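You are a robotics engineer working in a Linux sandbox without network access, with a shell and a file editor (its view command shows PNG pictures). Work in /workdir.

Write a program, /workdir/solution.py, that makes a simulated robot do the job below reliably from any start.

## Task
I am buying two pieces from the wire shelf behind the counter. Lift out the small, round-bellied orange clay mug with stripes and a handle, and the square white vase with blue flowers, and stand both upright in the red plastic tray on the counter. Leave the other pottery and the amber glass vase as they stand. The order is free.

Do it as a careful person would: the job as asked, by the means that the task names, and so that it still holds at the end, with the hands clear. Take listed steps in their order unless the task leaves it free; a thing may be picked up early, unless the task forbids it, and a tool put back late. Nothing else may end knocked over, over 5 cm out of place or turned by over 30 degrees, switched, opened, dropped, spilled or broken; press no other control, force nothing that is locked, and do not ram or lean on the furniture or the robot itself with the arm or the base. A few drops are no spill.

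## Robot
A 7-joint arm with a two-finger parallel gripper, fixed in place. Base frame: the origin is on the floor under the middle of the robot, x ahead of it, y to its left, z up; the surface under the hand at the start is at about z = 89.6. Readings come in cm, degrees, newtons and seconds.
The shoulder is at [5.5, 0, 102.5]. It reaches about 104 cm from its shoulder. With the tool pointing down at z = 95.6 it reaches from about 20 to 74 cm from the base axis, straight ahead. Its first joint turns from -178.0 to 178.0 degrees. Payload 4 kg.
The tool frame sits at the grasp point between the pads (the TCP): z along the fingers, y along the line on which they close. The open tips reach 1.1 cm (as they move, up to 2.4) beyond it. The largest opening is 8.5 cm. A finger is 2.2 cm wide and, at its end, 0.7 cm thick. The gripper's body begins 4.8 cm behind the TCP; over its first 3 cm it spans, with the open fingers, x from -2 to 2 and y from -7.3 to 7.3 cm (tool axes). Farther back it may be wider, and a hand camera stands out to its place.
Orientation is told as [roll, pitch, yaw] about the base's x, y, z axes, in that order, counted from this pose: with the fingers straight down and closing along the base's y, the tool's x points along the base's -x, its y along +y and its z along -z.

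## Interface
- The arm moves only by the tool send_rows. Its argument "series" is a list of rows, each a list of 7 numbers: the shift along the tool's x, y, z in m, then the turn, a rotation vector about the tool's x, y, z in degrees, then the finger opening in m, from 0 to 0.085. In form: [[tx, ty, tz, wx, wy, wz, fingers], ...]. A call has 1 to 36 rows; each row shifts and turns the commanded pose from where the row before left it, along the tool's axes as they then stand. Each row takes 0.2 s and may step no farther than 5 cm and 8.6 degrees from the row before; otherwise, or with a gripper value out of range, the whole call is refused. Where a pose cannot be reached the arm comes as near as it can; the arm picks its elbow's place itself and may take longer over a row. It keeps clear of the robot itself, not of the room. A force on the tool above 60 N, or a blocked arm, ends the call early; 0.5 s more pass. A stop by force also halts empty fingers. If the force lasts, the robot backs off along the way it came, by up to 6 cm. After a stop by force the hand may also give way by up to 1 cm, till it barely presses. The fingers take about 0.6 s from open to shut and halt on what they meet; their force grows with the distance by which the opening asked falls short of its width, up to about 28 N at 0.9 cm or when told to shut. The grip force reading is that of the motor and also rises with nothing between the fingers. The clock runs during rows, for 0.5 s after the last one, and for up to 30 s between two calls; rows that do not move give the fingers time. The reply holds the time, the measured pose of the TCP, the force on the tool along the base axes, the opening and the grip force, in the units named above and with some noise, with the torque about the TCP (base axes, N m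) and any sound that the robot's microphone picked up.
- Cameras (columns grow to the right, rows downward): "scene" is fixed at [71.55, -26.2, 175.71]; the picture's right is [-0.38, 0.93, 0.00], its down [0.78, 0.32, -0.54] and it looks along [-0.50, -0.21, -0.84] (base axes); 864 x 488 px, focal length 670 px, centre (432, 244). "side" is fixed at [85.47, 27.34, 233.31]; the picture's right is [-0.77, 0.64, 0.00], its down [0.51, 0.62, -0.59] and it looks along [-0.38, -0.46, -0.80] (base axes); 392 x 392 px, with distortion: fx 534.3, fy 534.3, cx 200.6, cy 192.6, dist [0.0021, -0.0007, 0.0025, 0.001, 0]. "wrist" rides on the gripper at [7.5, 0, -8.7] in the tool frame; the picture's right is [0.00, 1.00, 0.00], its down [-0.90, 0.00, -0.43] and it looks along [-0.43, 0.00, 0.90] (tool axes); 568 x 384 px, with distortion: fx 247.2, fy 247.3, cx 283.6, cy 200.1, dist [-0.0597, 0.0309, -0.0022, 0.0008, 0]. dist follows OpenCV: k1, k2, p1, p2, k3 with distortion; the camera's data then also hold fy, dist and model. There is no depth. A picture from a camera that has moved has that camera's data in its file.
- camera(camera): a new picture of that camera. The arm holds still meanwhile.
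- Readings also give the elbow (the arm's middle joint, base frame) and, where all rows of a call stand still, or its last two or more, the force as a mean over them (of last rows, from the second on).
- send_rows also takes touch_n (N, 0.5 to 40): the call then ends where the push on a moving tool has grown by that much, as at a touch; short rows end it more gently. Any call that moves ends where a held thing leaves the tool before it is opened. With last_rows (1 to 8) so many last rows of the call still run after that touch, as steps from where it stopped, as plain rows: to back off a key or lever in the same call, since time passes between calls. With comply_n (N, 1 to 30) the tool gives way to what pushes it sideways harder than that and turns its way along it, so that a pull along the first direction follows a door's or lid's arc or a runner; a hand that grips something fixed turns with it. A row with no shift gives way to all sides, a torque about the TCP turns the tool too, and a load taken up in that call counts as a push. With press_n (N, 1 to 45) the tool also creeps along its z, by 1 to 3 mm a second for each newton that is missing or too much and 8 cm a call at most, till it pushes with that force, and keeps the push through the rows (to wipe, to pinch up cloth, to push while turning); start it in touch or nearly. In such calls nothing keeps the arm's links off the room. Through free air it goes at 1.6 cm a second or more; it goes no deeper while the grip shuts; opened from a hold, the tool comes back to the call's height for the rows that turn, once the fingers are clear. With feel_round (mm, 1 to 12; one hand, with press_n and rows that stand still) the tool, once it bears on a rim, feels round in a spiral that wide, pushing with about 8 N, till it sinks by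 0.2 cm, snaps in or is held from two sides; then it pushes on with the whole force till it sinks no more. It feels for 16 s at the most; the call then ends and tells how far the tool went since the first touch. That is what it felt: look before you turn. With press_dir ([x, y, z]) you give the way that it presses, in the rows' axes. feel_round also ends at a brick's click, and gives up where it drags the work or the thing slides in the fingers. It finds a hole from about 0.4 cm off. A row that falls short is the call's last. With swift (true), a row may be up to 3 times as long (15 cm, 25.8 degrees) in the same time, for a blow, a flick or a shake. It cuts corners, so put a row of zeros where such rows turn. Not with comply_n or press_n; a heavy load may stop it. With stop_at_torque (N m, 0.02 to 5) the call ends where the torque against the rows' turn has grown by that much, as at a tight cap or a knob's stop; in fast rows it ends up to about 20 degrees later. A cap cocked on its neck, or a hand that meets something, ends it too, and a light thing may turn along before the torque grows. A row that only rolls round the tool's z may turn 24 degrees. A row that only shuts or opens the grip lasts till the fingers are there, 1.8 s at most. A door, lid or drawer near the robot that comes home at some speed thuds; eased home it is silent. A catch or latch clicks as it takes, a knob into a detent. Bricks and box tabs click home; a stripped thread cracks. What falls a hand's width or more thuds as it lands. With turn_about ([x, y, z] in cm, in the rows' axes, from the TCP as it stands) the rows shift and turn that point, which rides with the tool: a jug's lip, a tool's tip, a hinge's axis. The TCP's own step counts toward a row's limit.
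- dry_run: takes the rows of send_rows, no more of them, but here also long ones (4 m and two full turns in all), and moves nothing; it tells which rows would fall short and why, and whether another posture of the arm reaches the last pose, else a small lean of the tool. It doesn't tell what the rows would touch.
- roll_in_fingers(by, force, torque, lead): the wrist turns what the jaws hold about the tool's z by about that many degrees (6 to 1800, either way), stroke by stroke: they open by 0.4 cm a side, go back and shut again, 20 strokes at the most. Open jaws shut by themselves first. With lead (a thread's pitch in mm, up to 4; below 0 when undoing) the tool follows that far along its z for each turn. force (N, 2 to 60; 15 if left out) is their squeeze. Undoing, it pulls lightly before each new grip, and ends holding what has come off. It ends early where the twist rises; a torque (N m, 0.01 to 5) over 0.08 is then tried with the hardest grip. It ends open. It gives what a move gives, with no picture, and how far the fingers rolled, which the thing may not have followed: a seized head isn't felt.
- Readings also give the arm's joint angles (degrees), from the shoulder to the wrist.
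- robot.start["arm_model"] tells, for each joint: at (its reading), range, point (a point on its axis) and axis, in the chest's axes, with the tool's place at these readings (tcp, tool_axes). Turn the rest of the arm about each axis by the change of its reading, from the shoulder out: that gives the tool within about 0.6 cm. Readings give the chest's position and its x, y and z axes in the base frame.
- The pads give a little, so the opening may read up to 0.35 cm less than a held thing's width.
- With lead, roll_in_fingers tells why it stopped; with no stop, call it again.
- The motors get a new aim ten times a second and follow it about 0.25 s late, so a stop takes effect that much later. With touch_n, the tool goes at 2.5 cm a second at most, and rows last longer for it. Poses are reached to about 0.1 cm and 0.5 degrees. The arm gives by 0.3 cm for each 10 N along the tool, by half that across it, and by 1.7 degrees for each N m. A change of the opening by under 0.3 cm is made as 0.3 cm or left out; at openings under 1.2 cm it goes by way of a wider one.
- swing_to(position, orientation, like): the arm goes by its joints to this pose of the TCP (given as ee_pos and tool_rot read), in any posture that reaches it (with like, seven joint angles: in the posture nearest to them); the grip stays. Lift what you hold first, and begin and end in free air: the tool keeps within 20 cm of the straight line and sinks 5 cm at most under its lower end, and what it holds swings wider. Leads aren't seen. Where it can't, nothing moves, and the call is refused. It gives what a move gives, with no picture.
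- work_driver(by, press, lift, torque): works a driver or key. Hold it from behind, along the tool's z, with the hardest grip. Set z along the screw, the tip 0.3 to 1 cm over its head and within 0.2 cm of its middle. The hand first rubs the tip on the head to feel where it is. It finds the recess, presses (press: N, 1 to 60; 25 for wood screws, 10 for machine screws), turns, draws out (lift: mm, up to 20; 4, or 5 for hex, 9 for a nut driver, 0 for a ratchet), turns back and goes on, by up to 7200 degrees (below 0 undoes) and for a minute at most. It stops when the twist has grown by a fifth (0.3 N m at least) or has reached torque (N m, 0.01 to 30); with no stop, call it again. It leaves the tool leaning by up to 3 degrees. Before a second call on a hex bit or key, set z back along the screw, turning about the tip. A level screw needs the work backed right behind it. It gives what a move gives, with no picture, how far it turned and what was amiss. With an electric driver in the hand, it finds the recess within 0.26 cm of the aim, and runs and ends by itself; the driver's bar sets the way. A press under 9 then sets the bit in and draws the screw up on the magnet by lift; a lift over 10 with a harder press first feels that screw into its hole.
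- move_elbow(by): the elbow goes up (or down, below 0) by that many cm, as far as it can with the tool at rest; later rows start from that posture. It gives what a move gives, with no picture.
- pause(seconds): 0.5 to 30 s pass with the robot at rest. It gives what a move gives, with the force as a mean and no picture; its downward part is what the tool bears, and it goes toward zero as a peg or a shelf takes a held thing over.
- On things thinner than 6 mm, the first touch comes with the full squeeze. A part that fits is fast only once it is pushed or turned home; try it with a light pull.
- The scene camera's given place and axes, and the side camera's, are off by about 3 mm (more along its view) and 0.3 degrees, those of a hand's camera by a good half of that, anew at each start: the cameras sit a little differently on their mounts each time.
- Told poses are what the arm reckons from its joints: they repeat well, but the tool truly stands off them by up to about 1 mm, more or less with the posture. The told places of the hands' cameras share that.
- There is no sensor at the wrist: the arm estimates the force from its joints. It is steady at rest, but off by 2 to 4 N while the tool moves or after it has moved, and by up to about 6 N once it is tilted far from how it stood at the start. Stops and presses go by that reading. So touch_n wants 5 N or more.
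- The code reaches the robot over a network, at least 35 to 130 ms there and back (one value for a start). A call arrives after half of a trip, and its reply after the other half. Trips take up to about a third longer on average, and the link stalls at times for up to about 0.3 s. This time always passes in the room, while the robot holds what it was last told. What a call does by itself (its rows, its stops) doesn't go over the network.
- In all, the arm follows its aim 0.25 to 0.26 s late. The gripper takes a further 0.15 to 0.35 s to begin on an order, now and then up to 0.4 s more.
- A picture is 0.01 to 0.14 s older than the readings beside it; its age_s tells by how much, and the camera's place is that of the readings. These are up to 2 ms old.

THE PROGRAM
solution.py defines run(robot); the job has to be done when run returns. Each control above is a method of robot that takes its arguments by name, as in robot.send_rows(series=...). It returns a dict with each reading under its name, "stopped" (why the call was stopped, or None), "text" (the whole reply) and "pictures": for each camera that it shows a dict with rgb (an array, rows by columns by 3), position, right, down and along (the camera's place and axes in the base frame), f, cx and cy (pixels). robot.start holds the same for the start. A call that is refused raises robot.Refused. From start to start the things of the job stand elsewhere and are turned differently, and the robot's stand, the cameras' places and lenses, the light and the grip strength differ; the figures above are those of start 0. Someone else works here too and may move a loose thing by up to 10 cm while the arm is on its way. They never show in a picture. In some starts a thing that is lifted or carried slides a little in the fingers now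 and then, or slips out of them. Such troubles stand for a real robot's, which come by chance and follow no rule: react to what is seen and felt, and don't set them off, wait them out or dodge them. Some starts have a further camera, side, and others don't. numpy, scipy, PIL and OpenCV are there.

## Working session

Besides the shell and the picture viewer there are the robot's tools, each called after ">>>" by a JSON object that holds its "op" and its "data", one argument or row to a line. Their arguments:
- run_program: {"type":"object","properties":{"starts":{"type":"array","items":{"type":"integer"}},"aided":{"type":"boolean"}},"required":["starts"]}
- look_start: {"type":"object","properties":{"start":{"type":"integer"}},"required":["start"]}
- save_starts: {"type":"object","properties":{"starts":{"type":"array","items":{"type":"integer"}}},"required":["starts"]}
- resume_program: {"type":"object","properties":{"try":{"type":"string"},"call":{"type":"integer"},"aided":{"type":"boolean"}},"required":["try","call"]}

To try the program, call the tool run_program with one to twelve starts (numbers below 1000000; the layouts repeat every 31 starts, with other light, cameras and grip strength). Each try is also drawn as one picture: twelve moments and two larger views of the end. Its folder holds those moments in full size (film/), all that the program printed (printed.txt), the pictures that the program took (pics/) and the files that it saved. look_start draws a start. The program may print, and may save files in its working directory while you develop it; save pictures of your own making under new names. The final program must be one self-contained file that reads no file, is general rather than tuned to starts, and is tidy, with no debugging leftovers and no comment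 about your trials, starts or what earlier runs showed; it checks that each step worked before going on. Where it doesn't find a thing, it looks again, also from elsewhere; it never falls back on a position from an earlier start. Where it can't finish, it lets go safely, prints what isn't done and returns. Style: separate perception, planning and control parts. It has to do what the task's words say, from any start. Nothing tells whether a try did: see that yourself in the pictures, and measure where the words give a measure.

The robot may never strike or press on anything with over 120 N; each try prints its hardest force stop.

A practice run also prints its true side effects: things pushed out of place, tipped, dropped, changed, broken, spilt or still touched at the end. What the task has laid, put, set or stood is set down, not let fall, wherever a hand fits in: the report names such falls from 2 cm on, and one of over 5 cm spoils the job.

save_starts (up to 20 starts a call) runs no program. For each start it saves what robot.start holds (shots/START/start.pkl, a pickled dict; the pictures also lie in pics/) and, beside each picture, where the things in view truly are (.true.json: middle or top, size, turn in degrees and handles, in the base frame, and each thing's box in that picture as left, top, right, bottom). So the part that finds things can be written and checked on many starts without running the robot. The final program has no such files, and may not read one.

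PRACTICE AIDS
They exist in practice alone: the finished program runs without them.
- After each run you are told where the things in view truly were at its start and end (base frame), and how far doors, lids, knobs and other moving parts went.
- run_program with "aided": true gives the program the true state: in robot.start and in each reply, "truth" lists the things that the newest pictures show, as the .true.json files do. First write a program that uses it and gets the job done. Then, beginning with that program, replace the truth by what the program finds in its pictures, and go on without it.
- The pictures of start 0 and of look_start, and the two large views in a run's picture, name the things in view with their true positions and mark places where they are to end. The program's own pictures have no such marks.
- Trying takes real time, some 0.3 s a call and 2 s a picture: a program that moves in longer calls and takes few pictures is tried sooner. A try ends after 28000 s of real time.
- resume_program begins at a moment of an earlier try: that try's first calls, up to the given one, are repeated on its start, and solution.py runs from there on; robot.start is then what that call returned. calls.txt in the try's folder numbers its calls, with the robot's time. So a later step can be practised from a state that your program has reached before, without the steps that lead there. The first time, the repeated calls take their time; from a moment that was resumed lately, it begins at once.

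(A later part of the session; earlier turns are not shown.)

>>> {"op": "run_program", "data": {
  "starts": [620,621,622,623,624,625,626,627,628,629],
  "aided": false
}}

```text
start 620: the program ran to its end; ended at 310 s after 181 calls; force stops 0; side effects: none; picture: runs/033_start620/film.png
truly, at the start (base frame, cm): striped clay mug middle [51.0, -58.7, 93.8], turned -8.0 degrees; red tray top [23.4, -42.0, 90.0], turned 178.0 degrees; square flowered vase middle [29.4, -80.8, 97.8], turned -167.0 degrees; plastic serving tray middle [23.4, -42.0, 91.4], turned 178.0 degrees; amber glass vase middle [49.4, -46.0, 98.2], turned 177.0 degrees
truly, at the end (base frame, cm): striped clay mug middle [16.2, -41.8, 94.2], turned -5.0 degrees; red tray top [23.4, -42.0, 90.0], turned 178.0 degrees; square flowered vase middle [32.7, -41.9, 98.2], turned -131.0 degrees; plastic serving tray middle [23.4, -42.0, 91.4], turned 178.0 degrees; stacked dinner plate middle [-2.4, -64.9, 148.7], turned 177.0 degrees; stacked dinner plate middle [-2.4, -64.9, 149.4], turned 177.0 degrees; stacked dinner plate middle [-2.4, -64.9, 150.0], turned 177.0 degrees; stacked dinner plate middle [-2.4, -64.9, 150.7], turned 177.0 degrees; sugar bowl lid middle [17.3, -71.9, 98.9], turned 177.0 degrees
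truly, parts that move: shopping basket left handle turns from 90 (shut) to -12 (open) degrees: 90 at the start, 90 to 90 on the way, 90 at the end
The striped mug stands in the tray.
The flowered vase stands in the tray.

start 621: the program ran to its end; ended at 261 s after 144 calls; force stops 0; side effects: none; picture: runs/033_start621/film.png
truly, at the start (base frame, cm): striped clay mug middle [21.8, 56.5, 94.4], turned 127.0 degrees; red tray top [21.0, 17.7, 90.6], turned 162.0 degrees; square flowered vase middle [45.3, 67.0, 98.6], turned -24.0 degrees; plastic serving tray middle [21.0, 17.7, 91.9], turned 162.0 degrees; sugar bowl lid middle [49.7, 52.8, 99.6], turned -40.0 degrees; amber glass vase middle [8.5, 50.8, 99.0], turned -40.0 degrees; sugar bowl middle [49.7, 52.8, 94.4], turned -40.0 degrees
truly, at the end (base frame, cm): striped clay mug middle [13.8, 20.0, 94.8], turned 154.0 degrees; red tray top [21.0, 17.7, 90.6], turned 162.0 degrees; square flowered vase middle [27.5, 16.0, 99.0], turned -18.0 degrees; plastic serving tray middle [21.0, 17.7, 91.9], turned 162.0 degrees; amber glass vase middle [8.5, 50.8, 99.0], turned -40.0 degrees; sugar bowl lid middle [49.7, 52.8, 99.6], turned -40.0 degrees; sugar bowl middle [49.7, 52.8, 94.4], turned -40.0 degrees
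The striped mug stands in the tray.
The flowered vase stands in the tray.

start 622: the program ran to its end; ended at 257 s after 144 calls; force stops 0; side effects: none; picture: runs/033_start622/film.png
truly, at the start (base frame, cm): striped clay mug middle [29.2, 45.7, 95.1], turned -131.0 degrees; red tray top [40.0, 9.7, 91.3], turned 71.0 degrees; square flowered vase middle [56.4, 58.0, 99.3], turned -30.0 degrees; plastic serving tray middle [40.0, 9.7, 92.6], turned 71.0 degrees; sugar bowl lid middle [52.7, 47.2, 100.4], turned -41.0 degrees; sugar bowl middle [52.7, 47.2, 95.2], turned -41.0 degrees
truly, at the end (base frame, cm): striped clay mug middle [37.7, 2.7, 95.5], turned -94.0 degrees; red tray top [40.0, 9.7, 91.3], turned 71.0 degrees; square flowered vase middle [42.3, 16.6, 99.7], turned 1.0 degrees; amber glass vase middle [11.5, 46.2, 99.8], turned -41.0 degrees; plastic serving tray middle [40.0, 9.7, 92.6], turned 71.0 degrees; sugar bowl lid middle [52.7, 47.2, 100.4], turned -41.0 degrees; sugar bowl middle [52.7, 47.2, 95.2], turned -41.0 degrees
The striped mug stands in the tray.
The flowered vase stands in the tray.

start 623: the program ran to its end; ended at 356 s after 198 calls; force stops 0; side effects: none; picture: runs/033_start623/film.png
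truly, at the start (base frame, cm): striped clay mug middle [34.2, 54.0, 94.1], turned -51.0 degrees; red tray top [31.1, 12.1, 90.3], turned 165.0 degrees; square flowered vase middle [44.2, 39.1, 98.1], turned 72.0 degrees; plastic serving tray middle [31.1, 12.1, 91.5], turned 165.0 degrees; sugar bowl lid middle [62.2, 41.3, 99.7], turned -51.0 degrees; amber glass vase middle [21.4, 47.6, 98.5], turned -51.0 degrees
truly, at the end (base frame, cm): striped clay mug middle [25.2, 13.6, 94.5], turned -28.0 degrees; red tray top [31.1, 12.1, 90.3], turned 165.0 degrees; square flowered vase middle [37.2, 10.5, 98.5], turned 70.0 degrees; plastic serving tray middle [31.1, 12.1, 91.5], turned 165.0 degrees; amber glass vase middle [21.4, 47.6, 98.5], turned -51.0 degrees; sugar bowl lid middle [62.2, 41.3, 99.7], turned -51.0 degrees; sugar bowl middle [62.2, 41.3, 94.3], turned -51.0 degrees
The flowered vase: it slipped out of the fingers. Looking again.
The flowered vase: it slipped out of the fingers. Looking again.
The striped mug stands in the tray.
The flowered vase stands in the tray.

start 624: the program ran to its end; ended at 318 s after 172 calls; force stops 0; side effects: none; picture: runs/033_start624/film.png
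truly, at the start (base frame, cm): striped clay mug middle [34.4, 46.8, 94.1], turned 49.0 degrees; red tray top [40.0, 13.2, 90.3], turned 131.0 degrees; square flowered vase middle [52.7, 62.5, 98.2], turned -32.0 degrees; amber glass vase middle [14.0, 51.7, 98.7], turned -48.0 degrees; plastic serving tray middle [40.0, 13.2, 91.6], turned 131.0 degrees; sugar bowl lid middle [55.0, 47.7, 99.7], turned -48.0 degrees
truly, at the end (base frame, cm): striped clay mug middle [34.5, 19.1, 94.5], turned 67.0 degrees; red tray top [40.0, 13.2, 90.3], turned 131.0 degrees; square flowered vase middle [44.4, 8.3, 98.6], turned -36.0 degrees; plastic serving tray middle [40.0, 13.2, 91.6], turned 131.0 degrees; amber glass vase middle [14.0, 51.7, 98.7], turned -48.0 degrees; sugar bowl lid middle [55.0, 47.7, 99.7], turned -48.0 degrees; sugar bowl middle [55.0, 47.7, 94.3], turned -48.0 degrees; stacked dinner plate middle [64.2, 28.9, 149.2], turned -48.0 degrees
truly, parts that move: shopping basket left handle turns from 90 (shut) to -12 (open) degrees: 90 at the start, 90 to 90 on the way, 90 at the end
The striped mug: it slipped out of the fingers. Looking again.
The striped mug stands in the tray.
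The flowered vase stands in the tray.

start 625: the program ran to its end; ended at 323 s after 170 calls; force stops 0; side effects: none; picture: runs/033_start625/film.png
truly, at the start (base frame, cm): striped clay mug middle [31.6, 46.5, 94.8], turned 50.0 degrees; red tray top [36.4, 4.8, 91.0], turned 119.0 degrees; square flowered vase middle [62.2, 50.5, 98.9], turned 25.0 degrees; plastic serving tray middle [36.4, 4.8, 92.3], turned 119.0 degrees
truly, at the end (base frame, cm): striped clay mug middle [32.5, 12.0, 95.2], turned 70.0 degrees; red tray top [36.4, 4.8, 91.0], turned 119.0 degrees; square flowered vase middle [39.7, -0.9, 99.3], turned -69.0 degrees; plastic serving tray middle [36.4, 4.8, 92.3], turned 119.0 degrees; amber glass vase middle [15.3, 46.0, 99.4], turned -49.0 degrees; sugar bowl lid middle [56.3, 41.1, 100.5], turned -49.0 degrees; sugar bowl middle [56.3, 41.1, 95.0], turned -49.0 degrees
The striped mug: it slipped out of the fingers. Looking again.
The striped mug stands in the tray.
The flowered vase stands in the tray.

start 626: the program ran to its end; ended at 267 s after 140 calls; force stops 0; side effects: none; picture: runs/033_start626/film.png
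truly, at the start (base frame, cm): striped clay mug middle [30.9, 48.2, 93.4], turned 143.0 degrees; red tray top [23.4, 14.7, 89.5], turned -72.0 degrees; square flowered vase middle [50.8, 60.0, 97.6], turned -33.0 degrees; plastic serving tray middle [23.4, 14.7, 90.8], turned -72.0 degrees; amber glass vase middle [11.9, 49.8, 98.0], turned -49.0 degrees; sugar bowl lid middle [52.9, 45.2, 98.4], turned -49.0 degrees; sugar bowl middle [52.9, 45.2, 93.3], turned -49.0 degrees
truly, at the end (base frame, cm): striped clay mug middle [24.2, 9.3, 93.7], turned 157.0 degrees; red tray top [23.4, 14.7, 89.5], turned -72.0 degrees; square flowered vase middle [21.2, 20.5, 97.9], turned -6.0 degrees; plastic serving tray middle [23.4, 14.7, 90.8], turned -72.0 degrees; amber glass vase middle [11.9, 49.8, 98.0], turned -49.0 degrees; sugar bowl lid middle [52.9, 45.2, 98.4], turned -49.0 degrees; sugar bowl middle [52.9, 45.2, 93.3], turned -49.0 degrees
The striped mug stands in the tray.
The flowered vase stands in the tray.

start 627: the program ran to its end; ended at 308 s after 179 calls; force stops 0; side effects: none; picture: runs/033_start627/film.png
truly, at the start (base frame, cm): striped clay mug middle [30.3, 59.8, 93.9], turned -59.0 degrees; red tray top [22.7, 25.1, 90.0], turned -121.0 degrees; square flowered vase middle [72.4, 48.1, 98.1], turned -54.0 degrees; plastic serving tray middle [22.7, 25.1, 91.4], turned -121.0 degrees; sugar bowl lid middle [56.4, 47.4, 99.2], turned -50.0 degrees; stacked dinner plate middle [64.9, 28.3, 148.8], turned -50.0 degrees; stacked dinner plate middle [64.9, 28.3, 149.5], turned -50.0 degrees; sugar bowl middle [56.4, 47.4, 93.9], turned -50.0 degrees; stacked side plate middle [76.7, 8.8, 92.1],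 turned -50.0 degrees; stacked side plate middle [76.7, 8.8, 91.4], turned -50.0 degrees; stacked side plate middle [76.7, 8.8, 90.7], turned -50.0 degrees
truly, at the end (base frame, cm): striped clay mug middle [19.6, 18.3, 94.2], turned -49.0 degrees; red tray top [22.7, 25.1, 90.0], turned -121.0 degrees; square flowered vase middle [26.0, 30.9, 98.5], turned 29.0 degrees; plastic serving tray middle [22.7, 25.1, 91.4], turned -121.0 degrees; sugar bowl lid middle [56.4, 47.4, 99.2], turned -50.0 degrees; amber glass vase middle [15.5, 53.0, 98.6], turned -50.0 degrees; sugar bowl middle [56.4, 47.4, 93.9], turned -50.0 degrees; stacked dinner plate middle [64.9, 28.3, 148.8], turned -50.0 degrees; stacked dinner plate middle [64.9, 28.3, 149.5], turned -50.0 degrees
truly, parts that move: shopping basket left handle turns from 90 (shut) to -12 (open) degrees: 90 at the start, 90 to 90 on the way, 90 at the end
The flowered vase: it slipped out of the fingers. Looking again.
The striped mug stands in the tray.
The flowered vase stands in the tray.

start 628: the program ran to its end; ended at 288 s after 145 calls; force stops 0; side effects: none; picture: runs/033_start628/film.png
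truly, at the start (base frame, cm): striped clay mug middle [34.4, 42.0, 93.4], turned 54.0 degrees; red tray top [30.9, 8.4, 89.6], turned 57.0 degrees; square flowered vase middle [44.3, 64.3, 97.6], turned -25.0 degrees; sugar bowl lid middle [48.4, 50.0, 99.0], turned -41.0 degrees; plastic serving tray middle [30.9, 8.4, 91.0], turned 57.0 degrees; sugar bowl middle [48.4, 50.0, 93.6], turned -41.0 degrees; amber glass vase middle [7.1, 49.1, 98.0], turned -41.0 degrees; stacked dinner plate middle [59.7, 32.4, 148.5], turned -41.0 degrees; stacked dinner plate middle [59.7, 32.4, 149.2], turned -41.0 degrees; stacked dinner plate middle [59.7, 32.4, 149.9], turned -41.0 degrees; stacked dinner plate middle [59.7, 32.4, 150.6], turned -41.0 degrees; stacked side plate middle [74.5, 14.9, 91.7], turned -41.0 degrees
truly, at the end (base frame, cm): striped clay mug middle [26.3, 3.1, 93.8], turned 104.0 degrees; red tray top [30.9, 8.4, 89.6], turned 57.0 degrees; square flowered vase middle [34.6, 14.4, 97.9], turned -41.0 degrees; plastic serving tray middle [30.9, 8.4, 91.0], turned 57.0 degrees; amber glass vase middle [7.1, 49.1, 98.0], turned -41.0 degrees; sugar bowl lid middle [48.4, 50.0, 99.0], turned -41.0 degrees; sugar bowl middle [48.4, 50.0, 93.6], turned -41.0 degrees
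The striped mug stands in the tray.
The flowered vase stands in the tray.

start 629: the program ran to its end; ended at 277 s after 151 calls; force stops 0; side effects: none; picture: runs/033_start629/film.png
truly, at the start (base frame, cm): striped clay mug middle [24.4, 61.9, 95.0], turned -49.0 degrees; red tray top [37.2, 15.1, 91.2], turned 124.0 degrees; square flowered vase middle [53.8, 66.6, 99.2], turned -38.0 degrees; plastic serving tray middle [37.2, 15.1, 92.4], turned 124.0 degrees; amber glass vase middle [11.0, 52.6, 99.7], turned -40.0 degrees; sugar bowl lid middle [52.3, 54.1, 100.6], turned -40.0 degrees; sugar bowl middle [52.3, 54.1, 95.2], turned -40.0 degrees
truly, at the end (base frame, cm): striped clay mug middle [34.0, 19.9, 95.4], turned -57.0 degrees; red tray top [37.2, 15.1, 91.2], turned 124.0 degrees; square flowered vase middle [40.9, 9.8, 99.6], turned -6.0 degrees; plastic serving tray middle [37.2, 15.1, 92.4], turned 124.0 degrees; amber glass vase middle [11.0, 52.6, 99.7], turned -40.0 degrees; sugar bowl lid middle [52.3, 54.1, 100.6], turned -40.0 degrees; sugar bowl middle [52.3, 54.1, 95.2], turned -40.0 degrees
The striped mug stands in the tray.
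The flowered vase stands in the tray.
```

```bash
cd /workdir && python dev/ev.py 033 2>&1 | tail -40; cat dev/harness.py
```

```text
033_start620 REFUSED24 v.25 m.51 v1.18 
   grip [-47.48,8.32,7.66,180.0,65.0] -0.07 .48 .51 .43 slide [-0.92,0.08,4.7] 0.55 slide [-0.92,0.09,4.53] 0.55 m.48 
   grip [-26.14,9.63,7.53,155.0,5.0] 2.70 .52 .56 .46 m.44 
   grip [-27.68,30.99,16.23,130.0,45.0] 1.43 .74 .75 .67 slide [-0.54,0.19,2.91] 0.75 slide [-0.53,0.19,2.96] 0.75 v1.05
033_start621 v.28 m.61 v1.29 
   grip [-22.34,8.37,7.69,190.0,15.0] 2.70 .62 .63 .55 m.56 
   grip [-11.16,31.02,16.63,145.0,45.0] 0.86 .71 .70 .64 REFUSED139 v1.10
033_start622 v.41 m.56 v1.23 
   grip [-11.89,7.74,7.65,105.0,10.0] 2.70 .57 .55 .50 m.65 
   grip [0.7,33.5,16.79,95.0,45.0] 1.07 .75 .78 .70 v1.19
033_start623 v.31 m.42 v1.11 
   grip [-24.4,9.73,7.41,30.0,-10.0] 1.82 .59 .58 .50 m.60 
   grip [-5.69,7.93,16.04,105.0,25.0] 2.70 .72 .71 .60 <it slipped out of t> v1.26 
   grip [0.45,5.27,16.05,95.0,20.0] 2.70 .62 .62 .59 <it slipped out of t> v1.26 
   grip [0.47,5.31,16.05,95.0,20.0] 2.70 .63 .61 .59 REFUSED183 v.85
033_start624 v.28 m.56 v1.34 
   grip [-15.08,6.93,7.63,105.0,10.0] 2.70 .63 .62 .54 <it slipped out of t> m.52 
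   grip [-14.89,6.29,7.63,125.0,10.0] 2.70 .55 .60 .52 slide [-0.32,1.24,1.7] 0.45 slide [-0.15,0.83,2.5] 0.39 slide [-0.36,1.34,0.61] 0.42 slide [-0.47,1.5,-3.01] 0.42 m.50 
   grip [-13.97,31.23,16.45,140.0,45.0] 0.67 .76 .74 .67 v1.21
033_start625 v.38 m.59 v1.17 
   grip [-17.02,7.65,7.6,90.0,5.0] 2.70 .65 .65 .62 <it slipped out of t> m.56 
   grip [-16.44,7.2,7.66,165.0,15.0] 2.70 .56 .61 .54 m.59 
   grip [-0.1,33.53,16.46,105.0,45.0] 0.91 .76 .76 .68 slide [-2.12,3.23,-8.96] 0.55 slide [-2.14,3.23,-9.05] 0.55 v1.11
033_start626 v.35 m.60 v1.33 
   grip [-18.79,9.2,7.7,165.0,20.0] 2.70 .67 .66 .48 m.56 
   grip [-14.64,31.47,16.77,150.0,45.0] 0.87 .71 .70 .61 v.87
033_start627 v.28 m.60 v1.30 
   grip [-29.78,11.55,7.6,140.0,5.0] 2.70 .53 .55 .49 m.63 
   grip [6.67,35.52,16.78,80.0,45.0] 1.25 .76 .77 .67 <it slipped out of t> v1.27 
   grip [7.91,32.7,16.78,90.0,45.0] 2.70 .77 .78 .66 v1.22
033_start628 v.35 m.54 v1.24 
   grip [-6.26,7.56,7.77,110.0,15.0] 2.70 .58 .61 .52 m.64 
   grip [-12.89,31.31,16.77,155.0,45.0] 1.18 .71 .68 .66 REFUSED138 v1.11
033_start629 v.31 m.63 v1.26 
   grip [-26.34,11.64,7.66,140.0,5.0] 2.70 .52 .52 .44 m.60 
   grip [-6.11,33.51,16.82,105.0,45.0] 0.62 .77 .77 .68 v1.19

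# ---- dev harness
import pickle as _pk, traceback as _tb, sys as _sys
class _Rec:
    def __init__(s, r): s._r=r; s.start=r.start; s.Refused=r.Refused; s.shots=[]; s.last=r.start; s.n=0; s.tag=None
    def __getattr__(s, name):
        def call(**kw):
            fr=_sys._getframe(1); st=[]; hand=None
            while fr and fr.f_code.co_name not in('run',):
                st.append(fr.f_code.co_name); o=fr.f_locals.get('self'); hand=o if isinstance(o,Hand) else hand; fr=fr.f_back
            tag='/'.join(st[::-1][-4:]); s.n+=1
            try: rep=getattr(s._r,name)(**kw)
            except s.Refused as e: log(s.n,tag,'REFUSED',e); raise
            if name=='camera':
                c=kw['camera']; s.shots.append((c,rep['pictures'][c],{k:v for k,v in s.last.items() if k not in('pictures','truth')},rep.get('truth'),s.tag or tag)); log(s.n,'pic',len(s.shots)-1,c)
            elif name=='dry_run': log(s.n,tag,rep['text'][:200])
            else:
                s.last=rep; old=hand.state; hand.state=rep; p=hand.pose; hand.state=old
                tr=' '.join('%s%s y%d t%d'%(t['name'][-4:],hand.frame.inward(t['centre']).round(1).tolist(),wrap(t['yaw']-hand.frame.yaw),t['tilt']) for t in rep.get('truth') or [] if t['name'] in('striped clay mug','square flowered vase'))
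                log(s.n,tag,'t',rep['time'],p.round(1).tolist(),'F',rep['ft_force'],'w',rep['gripper_width'],rep['grasp_force'],'q',np.round(rep['joint angles']).astype(int).tolist(),(rep['stopped'] or '')[:70],tr,*[x[:80] for x in rep['text'].split('\n') if any(k in x for k in('sound','hear','out of reach'))])
            return rep
        return call
def log(*a):
    with open('log.txt','a') as f: f.write(' '.join(map(str,a)).replace(', ',',')+'\n')
_run=run
def run(robot):
    r=_Rec(robot)
    try: _run(r)
    except Exception: log(_tb.format_exc()); raise
    finally: _pk.dump(r.shots,open('shots.pkl','wb'))
def _fmt(x):
    if isinstance(x,Piece): return '%s %s m%.2f%s'%(x.kind.name[-4:],x.stance.round(2).tolist(),x.merit,'L%d'%x.lean if x.lean else '')
    if isinstance(x,Tray): return 'tray %s'%x.form.round(1).tolist()
    if isinstance(x,tuple): return ' '.join(map(_fmt,x))
    if isinstance(x,np.ndarray): return str(x.round(2).tolist()) if x.size<10 else 'path%d->%s'%(len(x),x[-1].round(1).tolist())
    if isinstance(x,(float,np.floating)): return '%.2f'%x
    if isinstance(x,list): return ' '.join(map(_fmt,x[:1]))
    return type(x).__name__
def _trace(name,only=None):
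    f=globals()[name]
    def g(*a,**k):
        import time; t=time.process_time(); r=f(*a,**k)
        if only is None or _sys._getframe(1).f_code.co_name in only: log('  >',name,_fmt(r),'(%.1fs)'%(time.process_time()-t))
        return r
    globals()[name]=g
for _n in ('find_standing','find_piece','find_tray','follow_tray','choose_grip','carry_route','find_posts'):
    if _n in globals(): _trace(_n)
_trace('sighted_shift'); _trace('route',('free_route',))
_sl=Snapshot.slide
def _slide(s,*a):
    r=_sl(s,*a); log('  > slide',_fmt(r)); return r
Snapshot.slide=_slide
import builtins as _b
def print(*a): _b.print(*a); log('PRINT',*a)
```

>>> {"op": "run_program", "data": {
  "starts": [630,631,632,633,634,635,636,637,638,639],
  "aided": false
}}

```text
start 630: the program ran to its end; ended at 244 s after 141 calls; force stops 0; side effects: none; picture: runs/034_start630/film.png
truly, at the start (base frame, cm): striped clay mug middle [19.8, 62.6, 93.7], turned -50.0 degrees; red tray top [12.4, 26.4, 89.9], turned 134.0 degrees; square flowered vase middle [43.5, 68.8, 98.1], turned -25.0 degrees; amber glass vase middle [6.3, 53.6, 98.6], turned -41.0 degrees; plastic serving tray middle [12.4, 26.4, 91.4], turned 134.0 degrees
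truly, at the end (base frame, cm): striped clay mug middle [18.5, 20.2, 94.2], turned -21.0 degrees; red tray top [12.4, 26.4, 89.9], turned 134.0 degrees; square flowered vase middle [6.0, 33.0, 98.6], turned 42.0 degrees; plastic serving tray middle [12.4, 26.4, 91.4], turned 134.0 degrees; sugar bowl lid middle [47.5, 54.4, 98.9], turned -41.0 degrees; amber glass vase middle [6.3, 53.6, 98.6], turned -41.0 degrees; stacked dinner plate middle [58.8, 36.7, 148.8], turned -41.0 degrees; stacked dinner plate middle [58.8, 36.7, 149.5], turned -41.0 degrees; sugar bowl middle [47.5, 54.4, 93.7], turned -41.0 degrees; stacked dinner plate middle [58.8, 36.7, 150.3], turned -41.0 degrees
The striped mug stands in the tray.
The flowered vase stands in the tray.

start 631: the program ran to its end; ended at 265 s after 153 calls; force stops 0; side effects: none; picture: runs/034_start631/film.png
truly, at the start (base frame, cm): striped clay mug middle [26.5, 54.9, 93.9], turned -52.0 degrees; red tray top [39.2, -3.2, 90.0], turned -58.0 degrees; square flowered vase middle [39.2, 39.7, 98.1], turned 63.0 degrees; sugar bowl lid middle [53.9, 45.6, 99.0], turned -43.0 degrees; sugar bowl middle [53.9, 45.6, 93.8], turned -43.0 degrees; plastic serving tray middle [39.2, -3.2, 91.3], turned -58.0 degrees; amber glass vase middle [12.6, 46.4, 98.6], turned -43.0 degrees
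truly, at the end (base frame, cm): striped clay mug middle [36.4, 2.0, 94.2], turned -73.0 degrees; red tray top [39.2, -3.2, 90.0], turned -58.0 degrees; square flowered vase middle [42.9, -8.0, 98.5], turned 110.0 degrees; amber glass vase middle [12.6, 46.4, 98.6], turned -43.0 degrees; sugar bowl lid middle [53.9, 45.6, 99.0], turned -43.0 degrees; plastic serving tray middle [39.2, -3.2, 91.3], turned -58.0 degrees; sugar bowl middle [53.9, 45.6, 93.8], turned -43.0 degrees
The striped mug stands in the tray.
The flowered vase stands in the tray.

start 632: the program ran to its end; ended at 293 s after 168 calls; force stops 0; side effects: none; picture: runs/034_start632/film.png
truly, at the start (base frame, cm): striped clay mug middle [27.5, 63.4, 93.5], turned -55.0 degrees; red tray top [29.6, 26.3, 89.7], turned -16.0 degrees; square flowered vase middle [51.5, 67.7, 97.9], turned -30.0 degrees; plastic serving tray middle [29.6, 26.3, 91.1], turned -16.0 degrees; amber glass vase middle [13.3, 55.5, 98.3], turned -46.0 degrees; sugar bowl lid middle [54.4, 53.1, 98.8], turned -46.0 degrees; sugar bowl middle [54.4, 53.1, 93.5], turned -46.0 degrees; tureen lid middle [39.7, 77.7, 105.4], turned 0.0 degrees; small apple canister lid middle [29.3, 59.4, 73.9], turned -46.0 degrees
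truly, at the end (base frame, cm): striped clay mug middle [23.0, 27.8, 93.9], turned -49.0 degrees; red tray top [29.6, 26.3, 89.7], turned -16.0 degrees; square flowered vase middle [37.1, 24.3, 98.3], turned -10.0 degrees; plastic serving tray middle [29.6, 26.3, 91.1], turned -16.0 degrees; sugar bowl lid middle [54.4, 53.1, 98.8], turned -46.0 degrees; amber glass vase middle [13.3, 55.5, 98.3], turned -46.0 degrees; stacked dinner plate middle [64.3, 34.6, 148.5], turned -46.0 degrees; sugar bowl middle [54.4, 53.1, 93.5], turned -46.0 degrees; stacked dinner plate middle [64.3, 34.6, 149.2], turned -46.0 degrees; stacked dinner plate middle [64.3, 34.6, 149.8], turned -46.0 degrees
The striped mug: it is no longer where it was. Looking again.
The striped mug stands in the tray.
The flowered vase stands in the tray.

start 633: the program ran to its end; ended at 245 s after 135 calls; force stops 0; side effects: none; picture: runs/034_start633/film.png
truly, at the start (base frame, cm): striped clay mug middle [26.9, 52.9, 94.7], turned -53.0 degrees; red tray top [22.8, 23.3, 90.9], turned -136.0 degrees; square flowered vase middle [50.7, 58.1, 99.3], turned -28.0 degrees; amber glass vase middle [12.9, 44.5, 99.8], turned -44.0 degrees; plastic serving tray middle [22.8, 23.3, 92.3], turned -136.0 degrees; sugar bowl lid middle [54.2, 43.5, 100.0], turned -44.0 degrees; tureen lid middle [38.5, 67.6, 108.1], turned 2.0 degrees; sugar bowl middle [54.2, 43.5, 94.8], turned -44.0 degrees; flowered tureen middle [38.6, 67.6, 98.1], turned 1.0 degrees
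truly, at the end (base frame, cm): striped clay mug middle [16.7, 17.1, 95.1], turned -75.0 degrees; red tray top [22.8, 23.3, 90.9], turned -136.0 degrees; square flowered vase middle [28.2, 28.8, 99.8], turned -7.0 degrees; plastic serving tray middle [22.8, 23.3, 92.3], turned -136.0 degrees; amber glass vase middle [12.9, 44.5, 99.8], turned -44.0 degrees; sugar bowl lid middle [54.2, 43.5, 100.0], turned -44.0 degrees; sugar bowl middle [54.2, 43.5, 94.8], turned -44.0 degrees
The striped mug stands in the tray.
The flowered vase stands in the tray.

start 634: the program ran to its end; ended at 267 s after 157 calls; force stops 0; side effects: none; picture: runs/034_start634/film.png
truly, at the start (base frame, cm): striped clay mug middle [16.1, 60.9, 94.7], turned -38.0 degrees; red tray top [24.6, 26.5, 90.9], turned 33.0 degrees; square flowered vase middle [46.2, 65.2, 99.2], turned -24.0 degrees; amber glass vase middle [9.5, 48.9, 99.7], turned -40.0 degrees; plastic serving tray middle [24.6, 26.5, 92.2], turned 33.0 degrees; sugar bowl lid middle [50.7, 50.9, 100.2], turned -40.0 degrees; small apple canister lid middle [25.0, 54.6, 75.0], turned -40.0 degrees; sugar bowl middle [50.7, 50.9, 94.9], turned -40.0 degrees; tureen lid middle [33.3, 73.8, 106.6], turned 6.0 degrees
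truly, at the end (base frame, cm): striped clay mug middle [19.4, 22.9, 95.1], turned -24.0 degrees; red tray top [24.6, 26.5, 90.9], turned 33.0 degrees; square flowered vase middle [30.3, 31.0, 99.6], turned 2.0 degrees; plastic serving tray middle [24.6, 26.5, 92.2], turned 33.0 degrees; amber glass vase middle [9.5, 48.9, 99.7], turned -40.0 degrees; sugar bowl lid middle [50.7, 50.9, 100.2], turned -40.0 degrees; sugar bowl middle [50.7, 50.9, 94.9], turned -40.0 degrees
The striped mug: it is no longer where it was. Looking again.
The striped mug stands in the tray.
The flowered vase stands in the tray.

start 635: the program ran to its end; ended at 236 s after 139 calls; force stops 0; side effects: none; picture: runs/034_start635/film.png
truly, at the start (base frame, cm): striped clay mug middle [14.1, 61.3, 93.6], turned -133.0 degrees; red tray top [25.4, 20.2, 89.8], turned -83.0 degrees; square flowered vase middle [44.6, 65.0, 97.8], turned -27.0 degrees; plastic serving tray middle [25.4, 20.2, 91.1], turned -83.0 degrees; stacked dinner plate middle [59.1, 32.7, 148.6], turned -43.0 degrees; stacked dinner plate middle [59.1, 32.7, 149.3], turned -43.0 degrees; stacked dinner plate middle [59.1, 32.7, 150.0], turned -43.0 degrees; stacked dinner plate middle [59.1, 32.7, 150.7], turned -43.0 degrees
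truly, at the end (base frame, cm): striped clay mug middle [25.6, 13.4, 94.0], turned -121.0 degrees; red tray top [25.4, 20.2, 89.8], turned -83.0 degrees; square flowered vase middle [24.9, 27.0, 98.2], turned -3.0 degrees; plastic serving tray middle [25.4, 20.2, 91.1], turned -83.0 degrees; sugar bowl lid middle [48.3, 50.6, 98.9], turned -43.0 degrees; amber glass vase middle [7.0, 50.7, 98.3], turned -43.0 degrees; sugar bowl middle [48.3, 50.6, 93.7], turned -43.0 degrees; stacked dinner plate middle [59.1, 32.7, 148.6], turned -43.0 degrees; stacked dinner plate middle [59.1, 32.7, 149.3], turned -43.0 degrees
The striped mug stands in the tray.
The flowered vase stands in the tray.

start 636: the program ran to its end; ended at 298 s after 170 calls; force stops 0; side effects: none; picture: runs/034_start636/film.png
truly, at the start (base frame, cm): striped clay mug middle [19.7, 57.6, 93.4], turned -125.0 degrees; red tray top [30.5, 23.2, 89.6], turned -46.0 degrees; square flowered vase middle [46.7, 64.0, 97.7], turned -27.0 degrees; amber glass vase middle [8.9, 50.3, 98.2], turned -43.0 degrees; plastic serving tray middle [30.5, 23.2, 90.9], turned -46.0 degrees
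truly, at the end (base frame, cm): striped clay mug middle [26.4, 27.4, 93.8], turned -116.0 degrees; red tray top [30.3, 23.0, 89.6], turned -45.0 degrees; square flowered vase middle [35.5, 18.7, 98.1], turned -32.0 degrees; plastic serving tray middle [30.3, 23.0, 90.9], turned -45.0 degrees; amber glass vase middle [8.9, 50.3, 98.2], turned -43.0 degrees; sugar bowl lid middle [50.2, 49.5, 99.2], turned -43.0 degrees; sugar bowl middle [50.2, 49.5, 93.7], turned -43.0 degrees
The striped mug: it slipped out of the fingers. Looking again.
The striped mug stands in the tray.
The flowered vase stands in the tray.

start 637: the program ran to its end; ended at 309 s after 173 calls; force stops 0; side effects: none; picture: runs/034_start637/film.png
truly, at the start (base frame, cm): striped clay mug middle [42.0, 41.5, 93.8], turned -16.0 degrees; red tray top [43.2, 6.2, 90.0], turned 110.0 degrees; square flowered vase middle [70.7, 37.2, 97.9], turned -19.0 degrees; amber glass vase middle [20.2, 47.4, 98.3], turned -48.0 degrees
truly, at the end (base frame, cm): striped clay mug middle [41.0, 12.6, 94.2], turned -55.0 degrees; red tray top [43.2, 6.2, 90.0], turned 110.0 degrees; square flowered vase middle [45.4, -0.3, 98.3], turned 25.0 degrees; amber glass vase middle [20.2, 47.4, 98.3], turned -48.0 degrees; plastic serving tray middle [43.2, 6.2, 91.4], turned 110.0 degrees; sugar bowl lid middle [61.2, 43.4, 99.2], turned -48.0 degrees; sugar bowl middle [61.2, 43.4, 93.9], turned -48.0 degrees
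The flowered vase: it slipped out of the fingers. Looking again.
The striped mug stands in the tray.
The flowered vase stands in the tray.

start 638: the program ran to its end; ended at 268 s after 151 calls; force stops 0; side effects: none; picture: runs/034_start638/film.png
truly, at the start (base frame, cm): striped clay mug middle [20.5, 63.0, 93.3], turned -49.0 degrees; red tray top [32.0, 13.3, 89.5], turned 10.0 degrees; square flowered vase middle [52.3, 65.4, 97.5], turned 148.0 degrees; amber glass vase middle [7.1, 53.8, 98.0], turned -40.0 degrees; plastic serving tray middle [32.0, 13.3, 90.9], turned 10.0 degrees; sugar bowl lid middle [48.3, 55.2, 98.4], turned -40.0 degrees; sugar bowl middle [48.3, 55.2, 93.2], turned -40.0 degrees
truly, at the end (base frame, cm): striped clay mug middle [24.6, 11.3, 93.7], turned -42.0 degrees; red tray top [32.0, 13.3, 89.5], turned 10.0 degrees; square flowered vase middle [40.0, 14.5, 97.9], turned -173.0 degrees; plastic serving tray middle [32.0, 13.3, 90.9], turned 10.0 degrees; sugar bowl lid middle [48.3, 55.2, 98.4], turned -40.0 degrees; amber glass vase middle [7.1, 53.8, 98.0], turned -40.0 degrees; stacked dinner plate middle [59.9, 37.7, 148.3], turned -40.0 degrees; sugar bowl middle [48.3, 55.2, 93.2], turned -40.0 degrees
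The striped mug stands in the tray.
The flowered vase stands in the tray.

start 639: the program ran to its end; ended at 262 s after 147 calls; force stops 0; side effects: none; picture: runs/034_start639/film.png
truly, at the start (base frame, cm): striped clay mug middle [62.2, 23.2, 94.0], turned -85.0 degrees; red tray top [44.7, -13.6, 90.2], turned -44.0 degrees; square flowered vase middle [91.3, -8.7, 98.5], turned -55.0 degrees; plastic serving tray middle [44.7, -13.6, 91.6], turned -44.0 degrees; sugar bowl lid middle [78.8, 0.5, 99.5], turned -84.0 degrees; amber glass vase middle [48.1, 28.0, 99.0], turned -84.0 degrees
truly, at the end (base frame, cm): striped clay mug middle [39.1, -8.8, 94.4], turned -94.0 degrees; red tray top [44.7, -13.6, 90.2], turned -44.0 degrees; square flowered vase middle [50.5, -19.6, 99.0], turned -34.0 degrees; amber glass vase middle [48.1, 28.0, 99.0], turned -84.0 degrees; plastic serving tray middle [44.7, -13.6, 91.6], turned -44.0 degrees; sugar bowl lid middle [78.8, 0.5, 99.5], turned -84.0 degrees; sugar bowl middle [78.8, 0.5, 94.1], turned -84.0 degrees
The striped mug stands in the tray.
The flowered vase stands in the tray.
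```

```bash
cd /workdir && python dev/ev.py 034 2>&1 | tail -36; grep -n "choose_grip" runs/034_start636/log.txt; awk '/choose_grip/{f=1} f' runs/034_start636/log.txt | grep -v "sweep/\|pic " | cut -c1-200 | sed 's/ q \[[^]]*\]//' | head -90
```

```text
034_start630 v.31 m.51 v1.17 
   grip [-31.38,11.45,7.6,110.0,5.0] 2.70 .50 .50 .40 m.52 
   grip [-16.61,31.1,17.04,145.0,45.0] 1.05 .69 .69 .63 slide [-0.52,0.46,0.95] 0.64 slide [-0.61,0.54,1.74] 0.76 slide [-0.94,0.65,5.91] 0.64 slide [-1.05,0.77,5.76] 0.64 v.93
034_start631 v.34 m.57 v1.19 
   grip [-22.54,11.52,7.49,140.0,-5.0] 2.55 .52 .53 .44 REFUSED98 m.49 
   grip [-2.22,8.79,16.76,100.0,25.0] 2.70 .76 .74 .64 slide [-0.89,0.94,-0.07] 0.62 slide [-0.87,0.92,-0.01] 0.62 v1.00
034_start632 v.26 m.56 v1.26 
   grip [-30.36,11.58,7.63,175.0,20.0] 2.70 .04 <it is no longer whe> m.59 
   grip [-24.51,9.64,7.58,165.0,10.0] 2.70 .57 .59 .47 m.62 
   grip [-15.57,31.08,17.08,130.0,45.0] 1.24 .73 .74 .67 v1.20
034_start633 v.33 m.63 v1.38 
   grip [-21.38,11.63,7.64,145.0,-5.0] 2.70 .59 .60 .53 m.60 
   grip [-6.39,31.41,17.67,150.0,45.0] 1.05 .73 .69 .65 v1.18
034_start634 v.31 m.57 v1.41 
   grip [-31.07,9.32,7.68,210.0,35.0] 0.28 .01 <it is no longer whe> m.59 
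   grip [-25.17,14.3,7.64,145.0,20.0] 2.53 .67 .66 .50 m.62 
   grip [-9.46,31.2,17.39,140.0,45.0] 1.17 .75 .74 .68 v1.32
034_start635 v.26 m.54 v1.35 
   grip [-34.97,9.15,7.56,50.0,-10.0] 1.58 .64 .64 .55 m.64 
   grip [-14.55,31.34,16.75,150.0,45.0] 1.22 .73 .72 .67 v1.11
034_start636 v.28 m.60 v1.28 
   grip [-28.63,9.2,7.55,60.0,-5.0] 2.31 .58 .59 .48 <it slipped out of t> ROUTE0.29 m.47 
   grip [-9.82,3.73,7.55,95.0,5.0] 2.70 .54 .52 .40 slide [-0.12,0.4,2.48] 0.44 m.55 
   grip [-12.81,31.19,16.74,150.0,45.0] 0.83 .71 .69 .65 v1.09
034_start637 v.39 m.45 v1.16 
   grip [-6.6,7.61,7.41,60.0,10.0] 2.70 .61 .63 .56 m.50 
   grip [16.25,25.69,15.84,85.0,40.0] 1.25 .70 .70 .66 <it slipped out of t> v1.25 
   grip [19.55,24.26,15.84,85.0,40.0] 2.70 .73 .71 .67 v1.03
034_start638 v.28 m.57 v1.14 
   grip [-30.02,11.51,7.74,170.0,20.0] 2.70 .66 .66 .42 m.56 
   grip [-6.8,33.21,16.75,95.0,45.0] 1.23 .74 .77 .68 REFUSED146 v1.06
034_start639 v.34 m.63 v1.16 
   grip [-17.43,9.4,7.7,25.0,-10.0] 2.70 .64 .63 .58 m.59 
   grip [18.11,34.61,17.55,80.0,50.0] 2.70 .75 .72 .65 v.96
56:  > choose_grip [-28.63,9.2,7.55,60.0,-5.0] 2.31 (1.5s)
109:  > choose_grip [-9.82,3.73,7.55,95.0,5.0] 2.70 (1.3s)
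160:  > choose_grip [-12.81,31.19,16.74,150.0,45.0] 0.83 (1.7s)
  > choose_grip [-28.63,9.2,7.55,60.0,-5.0] 2.31 (1.5s)
50 attempt/transfer/set_fingers/_call t 100.3 [20.0,11.0,28.0,82.0,52.1] F [0.7,1.1,-0.6] w 8.51 0.0  
  > route path62->[-28.4,9.7,13.5,60.0,-5.0] 2.27 (1.2s)
51 transfer/travel/swing/_call t 103.2 [11.7,11.3,21.4,100.9,42.3] F [0.9,-0.1,0.0] w 8.51 0.0  
52 transfer/travel/swing/_call t 104.7 [1.8,11.3,16.1,109.1,32.4] F [0.6,0.4,0.3] w 8.51 0.0  
53 transfer/travel/swing/_call t 108.5 [-9.3,10.7,15.4,90.6,25.9] F [1.0,-1.1,2.5] w 8.51 0.1  
54 transfer/travel/swing/_call t 111.0 [-20.5,10.3,14.7,71.9,19.5] F [-0.2,-2.0,0.5] w 8.51 0.0  
55 transfer/travel/swing/_call t 113.3 [-28.4,9.7,13.6,59.9,-4.9] F [0.7,-2.4,2.0] w 8.51 0.1  
  > sighted_shift [-0.05,0.31,-0.12] 0.58 (0.0s)
57 grasp/move/<genexpr>/_call t 115.4 [-28.5,9.7,10.3,59.9,-4.9] F [1.5,0.1,1.2] w 8.51 0.0  
  > sighted_shift [-0.0,0.03,-0.01] 0.59 (0.0s)
59 grasp/move/<genexpr>/_call t 117.5 [-28.7,9.5,7.5,60.4,-5.4] F [0.5,-1.8,0.9] w 8.51 0.1  
  > sighted_shift [-0.02,-0.04,0.03] 0.48 (0.0s)
61 grasp/grip/set_fingers/_call t 119.1 [-28.7,9.5,7.5,60.4,-5.4] F [1.7,-1.2,2.2] w 7.62 28.0  
62 grasp/grip/set_fingers/_call t 120.1 [-28.7,9.5,7.5,60.4,-5.4] F [1.5,-1.8,1.5] w 7.62 19.8  
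  > follow_tray tray [2.9,-8.9,177.4,14.8,8.6,3.2] (0.1s)
  > carry_route path39->[-3.7,-8.6,12.1,43.0,-5.4] 2.53 (1.3s)
65 carry/move/<genexpr>/_call t 123.4 [-28.7,9.5,10.0,60.4,-5.3] F [2.2,-1.6,-0.8] w 7.62 19.7  
  > slide [-0.03,0.05,-0.06] 0.92
67 carry/move/<genexpr>/_call t 125.2 [-19.3,9.9,9.8,54.5,-5.4] F [0.1,-1.7,0.0] w 7.62 20.3  
  > slide [-0.01,-0.06,0.34] 0.78
69 carry/move/<genexpr>/_call t 127.1 [-10.9,7.2,12.3,48.2,-5.2] F [0.4,-2.0,-1.5] w 7.62 20.1  
  > slide [-0.01,0.03,0.0] 0.77
71 carry/move/<genexpr>/_call t 128.6 [-8.0,0.7,12.3,46.4,-5.4] F [0.8,-0.9,1.6] w 7.29 0.0 stopped in row 5: the held thing left the tool; the commanded pose is  
72 attempt/transfer/set_fingers/_call t 129.9 [-8.0,0.7,12.3,46.4,-5.4] F [-0.5,-1.2,2.7] w 8.47 0.0  
73 draw_back/move/<genexpr>/_call t 132.1 [-7.7,1.0,17.2,46.4,-5.4] F [1.4,-0.8,1.0] w 8.47 0.0  
PRINT The striped mug: it slipped out of the fingers. Looking again.
  > route path35->[-6.2,-7.9,36.8,101.8,15.0] 0.29 (1.2s)
74 travel/move/<genexpr>/_call t 135.6 [-6.0,-2.9,18.1,69.1,11.8] F [0.0,-1.6,1.1] w 8.47 0.0  
  > follow_tray tray [2.9,-8.9,177.4,14.8,8.6,3.2] (0.1s)
  > find_standing  mug [-9.81,3.72,4.26,261.37,0.0,0.0,1.01] m0.47 (0.2s)
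  > find_piece  mug [-9.81,3.72,4.26,261.37,0.0,0.0,1.01] m0.47 (4.6s)
  > carry_route path18->[-3.7,-8.6,11.7,123.0,5.0] 2.70 (1.3s)
  > choose_grip [-9.82,3.73,7.55,95.0,5.0] 2.70 (1.3s)
87 attempt/transfer/set_fingers/_call t 158.7 [9.6,-20.4,24.0,151.9,53.9] F [1.9,1.4,0.9] w 8.47 0.1  
88 transfer/travel/swing/_call t 161.4 [3.4,-12.9,20.7,134.1,38.3] F [0.3,-1.0,1.6] w 8.47 0.1  
89 transfer/travel/swing/_call t 165.7 [-3.1,-4.9,17.1,114.6,21.6] F [1.2,0.8,1.6] w 8.47 0.1  
90 transfer/travel/swing/_call t 168.4 [-9.8,3.2,13.5,94.9,4.9] F [0.5,-0.8,0.8] w 8.47 0.1  
  > sighted_shift [0.05,-0.03,0.01] 0.54 (0.0s)
92 grasp/move/<genexpr>/_call t 170.5 [-9.7,3.4,10.6,94.9,4.9] F [0.7,-1.4,1.8] w 8.47 0.0  
  > sighted_shift [0.0,-0.0,0.0] 0.52 (0.0s)
94 grasp/move/<genexpr>/_call t 172.6 [-9.8,3.7,7.6,94.9,4.9] F [1.2,-0.4,2.9] w 8.47 0.0  
  > sighted_shift [-0.02,0.03,-0.02] 0.40 (0.0s)
96 grasp/grip/set_fingers/_call t 174.0 [-9.8,3.7,7.6,95.5,5.0] F [1.4,0.2,2.5] w 7.62 32.6  
97 grasp/grip/set_fingers/_call t 175.5 [-9.8,3.7,7.6,95.5,5.0] F [1.3,0.2,2.1] w 7.62 20.2  
  > follow_tray tray [2.9,-8.9,177.4,14.8,8.6,3.2] (0.0s)
  > carry_route path18->[-3.7,-8.6,11.9,118.0,5.0] 2.70 (1.2s)
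100 carry/move/<genexpr>/_call t 179.2 [-9.8,3.7,12.3,95.5,5.0] F [1.0,-0.7,-1.4] w 7.62 19.9  
  > slide [0.01,-0.01,0.17] 0.90
102 carry/move/<genexpr>/_call t 180.9 [-6.4,-3.2,12.3,106.8,5.0] F [-0.1,-0.7,-0.6] w 7.58 19.8  
  > slide [-0.12,0.4,2.48] 0.44
104 carry/move/<genexpr>/_call t 182.4 [-3.7,-8.6,12.5,118.0,5.3] F [1.3,-0.3,0.3] w 7.58 19.4  
  > slide [-0.02,0.1,2.72] 0.47
  > follow_tray tray [2.9,-8.9,177.4,14.8,8.6,3.2] (0.1s)
  > slide [-0.0,0.11,2.8] 0.47
109 lower/move/<genexpr>/_call t 186.8 [-3.7,-8.5,8.4,118.0,5.2] F [0.8,-3.4,-1.7] w 7.58 19.8 stopped in row 17: the force on the tool changed by as much as was ask 
110 attempt/transfer/set_fingers/_call t 188.2 [-3.7,-8.5,8.4,118.0,5.2] F [1.4,-2.6,0.4] w 8.51 0.0  
111 draw_back/move/<genexpr>/_call t 190.5 [-3.5,-9.0,14.4,118.0,5.2] F [0.0,-2.4,0.0] w 8.51 0.0  
  > follow_tray tray [2.9,-8.9,177.4,14.8,8.6,3.2] (0.1s)
  > find_standing  mug [-3.15,-8.35,4.66,286.01,0.0,0.0,1.01] m0.55 (0.4s)
  > find_piece  mug [-3.15,-8.35,4.66,286.01,0.0,0.0,1.01] m0.55 (6.1s)
  > carry_route path55->[10.0,-9.6,19.5,145.8,45.0] 0.83 (1.7s)
  > choose_grip [-12.81,31.19,16.74,150.0,45.0] 0.83 (1.7s)
123 attempt/transfer/set_fingers/_call t 214.7 [11.5,-15.5,33.4,138.0,29.9] F [2.2,0.2,1.5] w 6.03 0.1  
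  > route path57->[-9.1,29.1,21.0,150.0,45.0] 2.20 (1.3s)
124 transfer/travel/swing/_call t 217.5 [9.5,-4.3,29.0,145.1,42.3] F [0.4,-0.4,1.9] w 6.03 0.0  
125 transfer/travel/swing/_call t 219.0 [4.2,7.6,25.7,142.3,53.6] F [0.4,1.6,1.1] w 6.03 0.1  
126 transfer/travel/swing/_call t 220.6 [-1.1,19.7,22.4,139.6,65.0] F [0.8,1.2,0.4] w 6.03 0.0  
127 transfer/travel/swing/_call t 223.3 [-9.2,29.1,21.0,150.2,45.2] F [1.1,-0.5,2.2] w 6.03 0.0  
  > sighted_shift [0.11,0.06,-0.02] 0.71 (0.0s)
129 grasp/move/<genexpr>/_call t 225.4 [-10.9,30.2,18.9,149.8,44.8] F [0.0,0.3,-0.4] w 6.03 0.0  
  > sighted_shift [-0.01,0.03,0.0] 0.69 (0.0s)
131 grasp/move/<genexpr>/_call t 227.5 [-12.7,31.3,16.7,150.2,44.8] F [0.4,1.5,1.4] w 6.03 0.1  
  > sighted_shift [-0.01,0.0,0.0] 0.65 (0.0s)
133 grasp/grip/set_fingers/_call t 229.1 [-12.7,31.3,16.7,150.2,44.8] F [0.6,1.3,1.8] w 3.59 29.5  
134 grasp/grip/set_fingers/_call t 230.1 [-12.7,31.3,16.7,150.2,44.8] F [0.7,1.3,1.5] w 3.59 20.3  
  > follow_tray tray [2.9,-8.9,177.4,14.8,8.6,3.2] (0.1s)
  > carry_route path57->[10.1,-9.5,19.4,145.8,44.8] 0.89 (1.6s)
137 carry/move/<genexpr>/_call t 233.4 [-12.6,31.3,19.1,150.1,45.0] F [1.5,1.0,-1.8] w 3.59 20.1  
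  > slide [0.01,-0.01,-0.1] 0.97
139 carry/move/<genexpr>/_call t 236.7 [-11.4,20.0,19.1,146.7,44.7] F [0.6,0.0,-1.9] w 3.59 20.7  
  > slide [-0.07,0.01,-0.02] 0.83
141 carry/move/<genexpr>/_call t 238.6 [-7.8,11.4,19.0,143.5,44.9] F [1.7,1.4,-2.2] w 3.59 19.8  
  > slide [-0.01,-0.01,0.0] 0.86
143 carry/move/<genexpr>/_call t 240.5 [2.3,8.3,19.0,141.7,44.8] F [2.2,0.9,0.2] w 3.59 20.4  
  > slide [-0.07,0.09,0.13] 0.82
145 carry/move/<genexpr>/_call t 242.7 [7.5,0.6,21.5,142.6,44.8] F [-0.1,1.7,-3.5] w 3.59 20.3  
  > slide [-0.01,0.0,-0.14] 0.84
147 carry/move/<genexpr>/_call t 244.8 [10.1,-9.6,19.5,146.0,44.8] F [0.3,-0.2,-1.9] w 3.59 19.9  
  > slide [0.01,0.02,-0.29] 0.86
```

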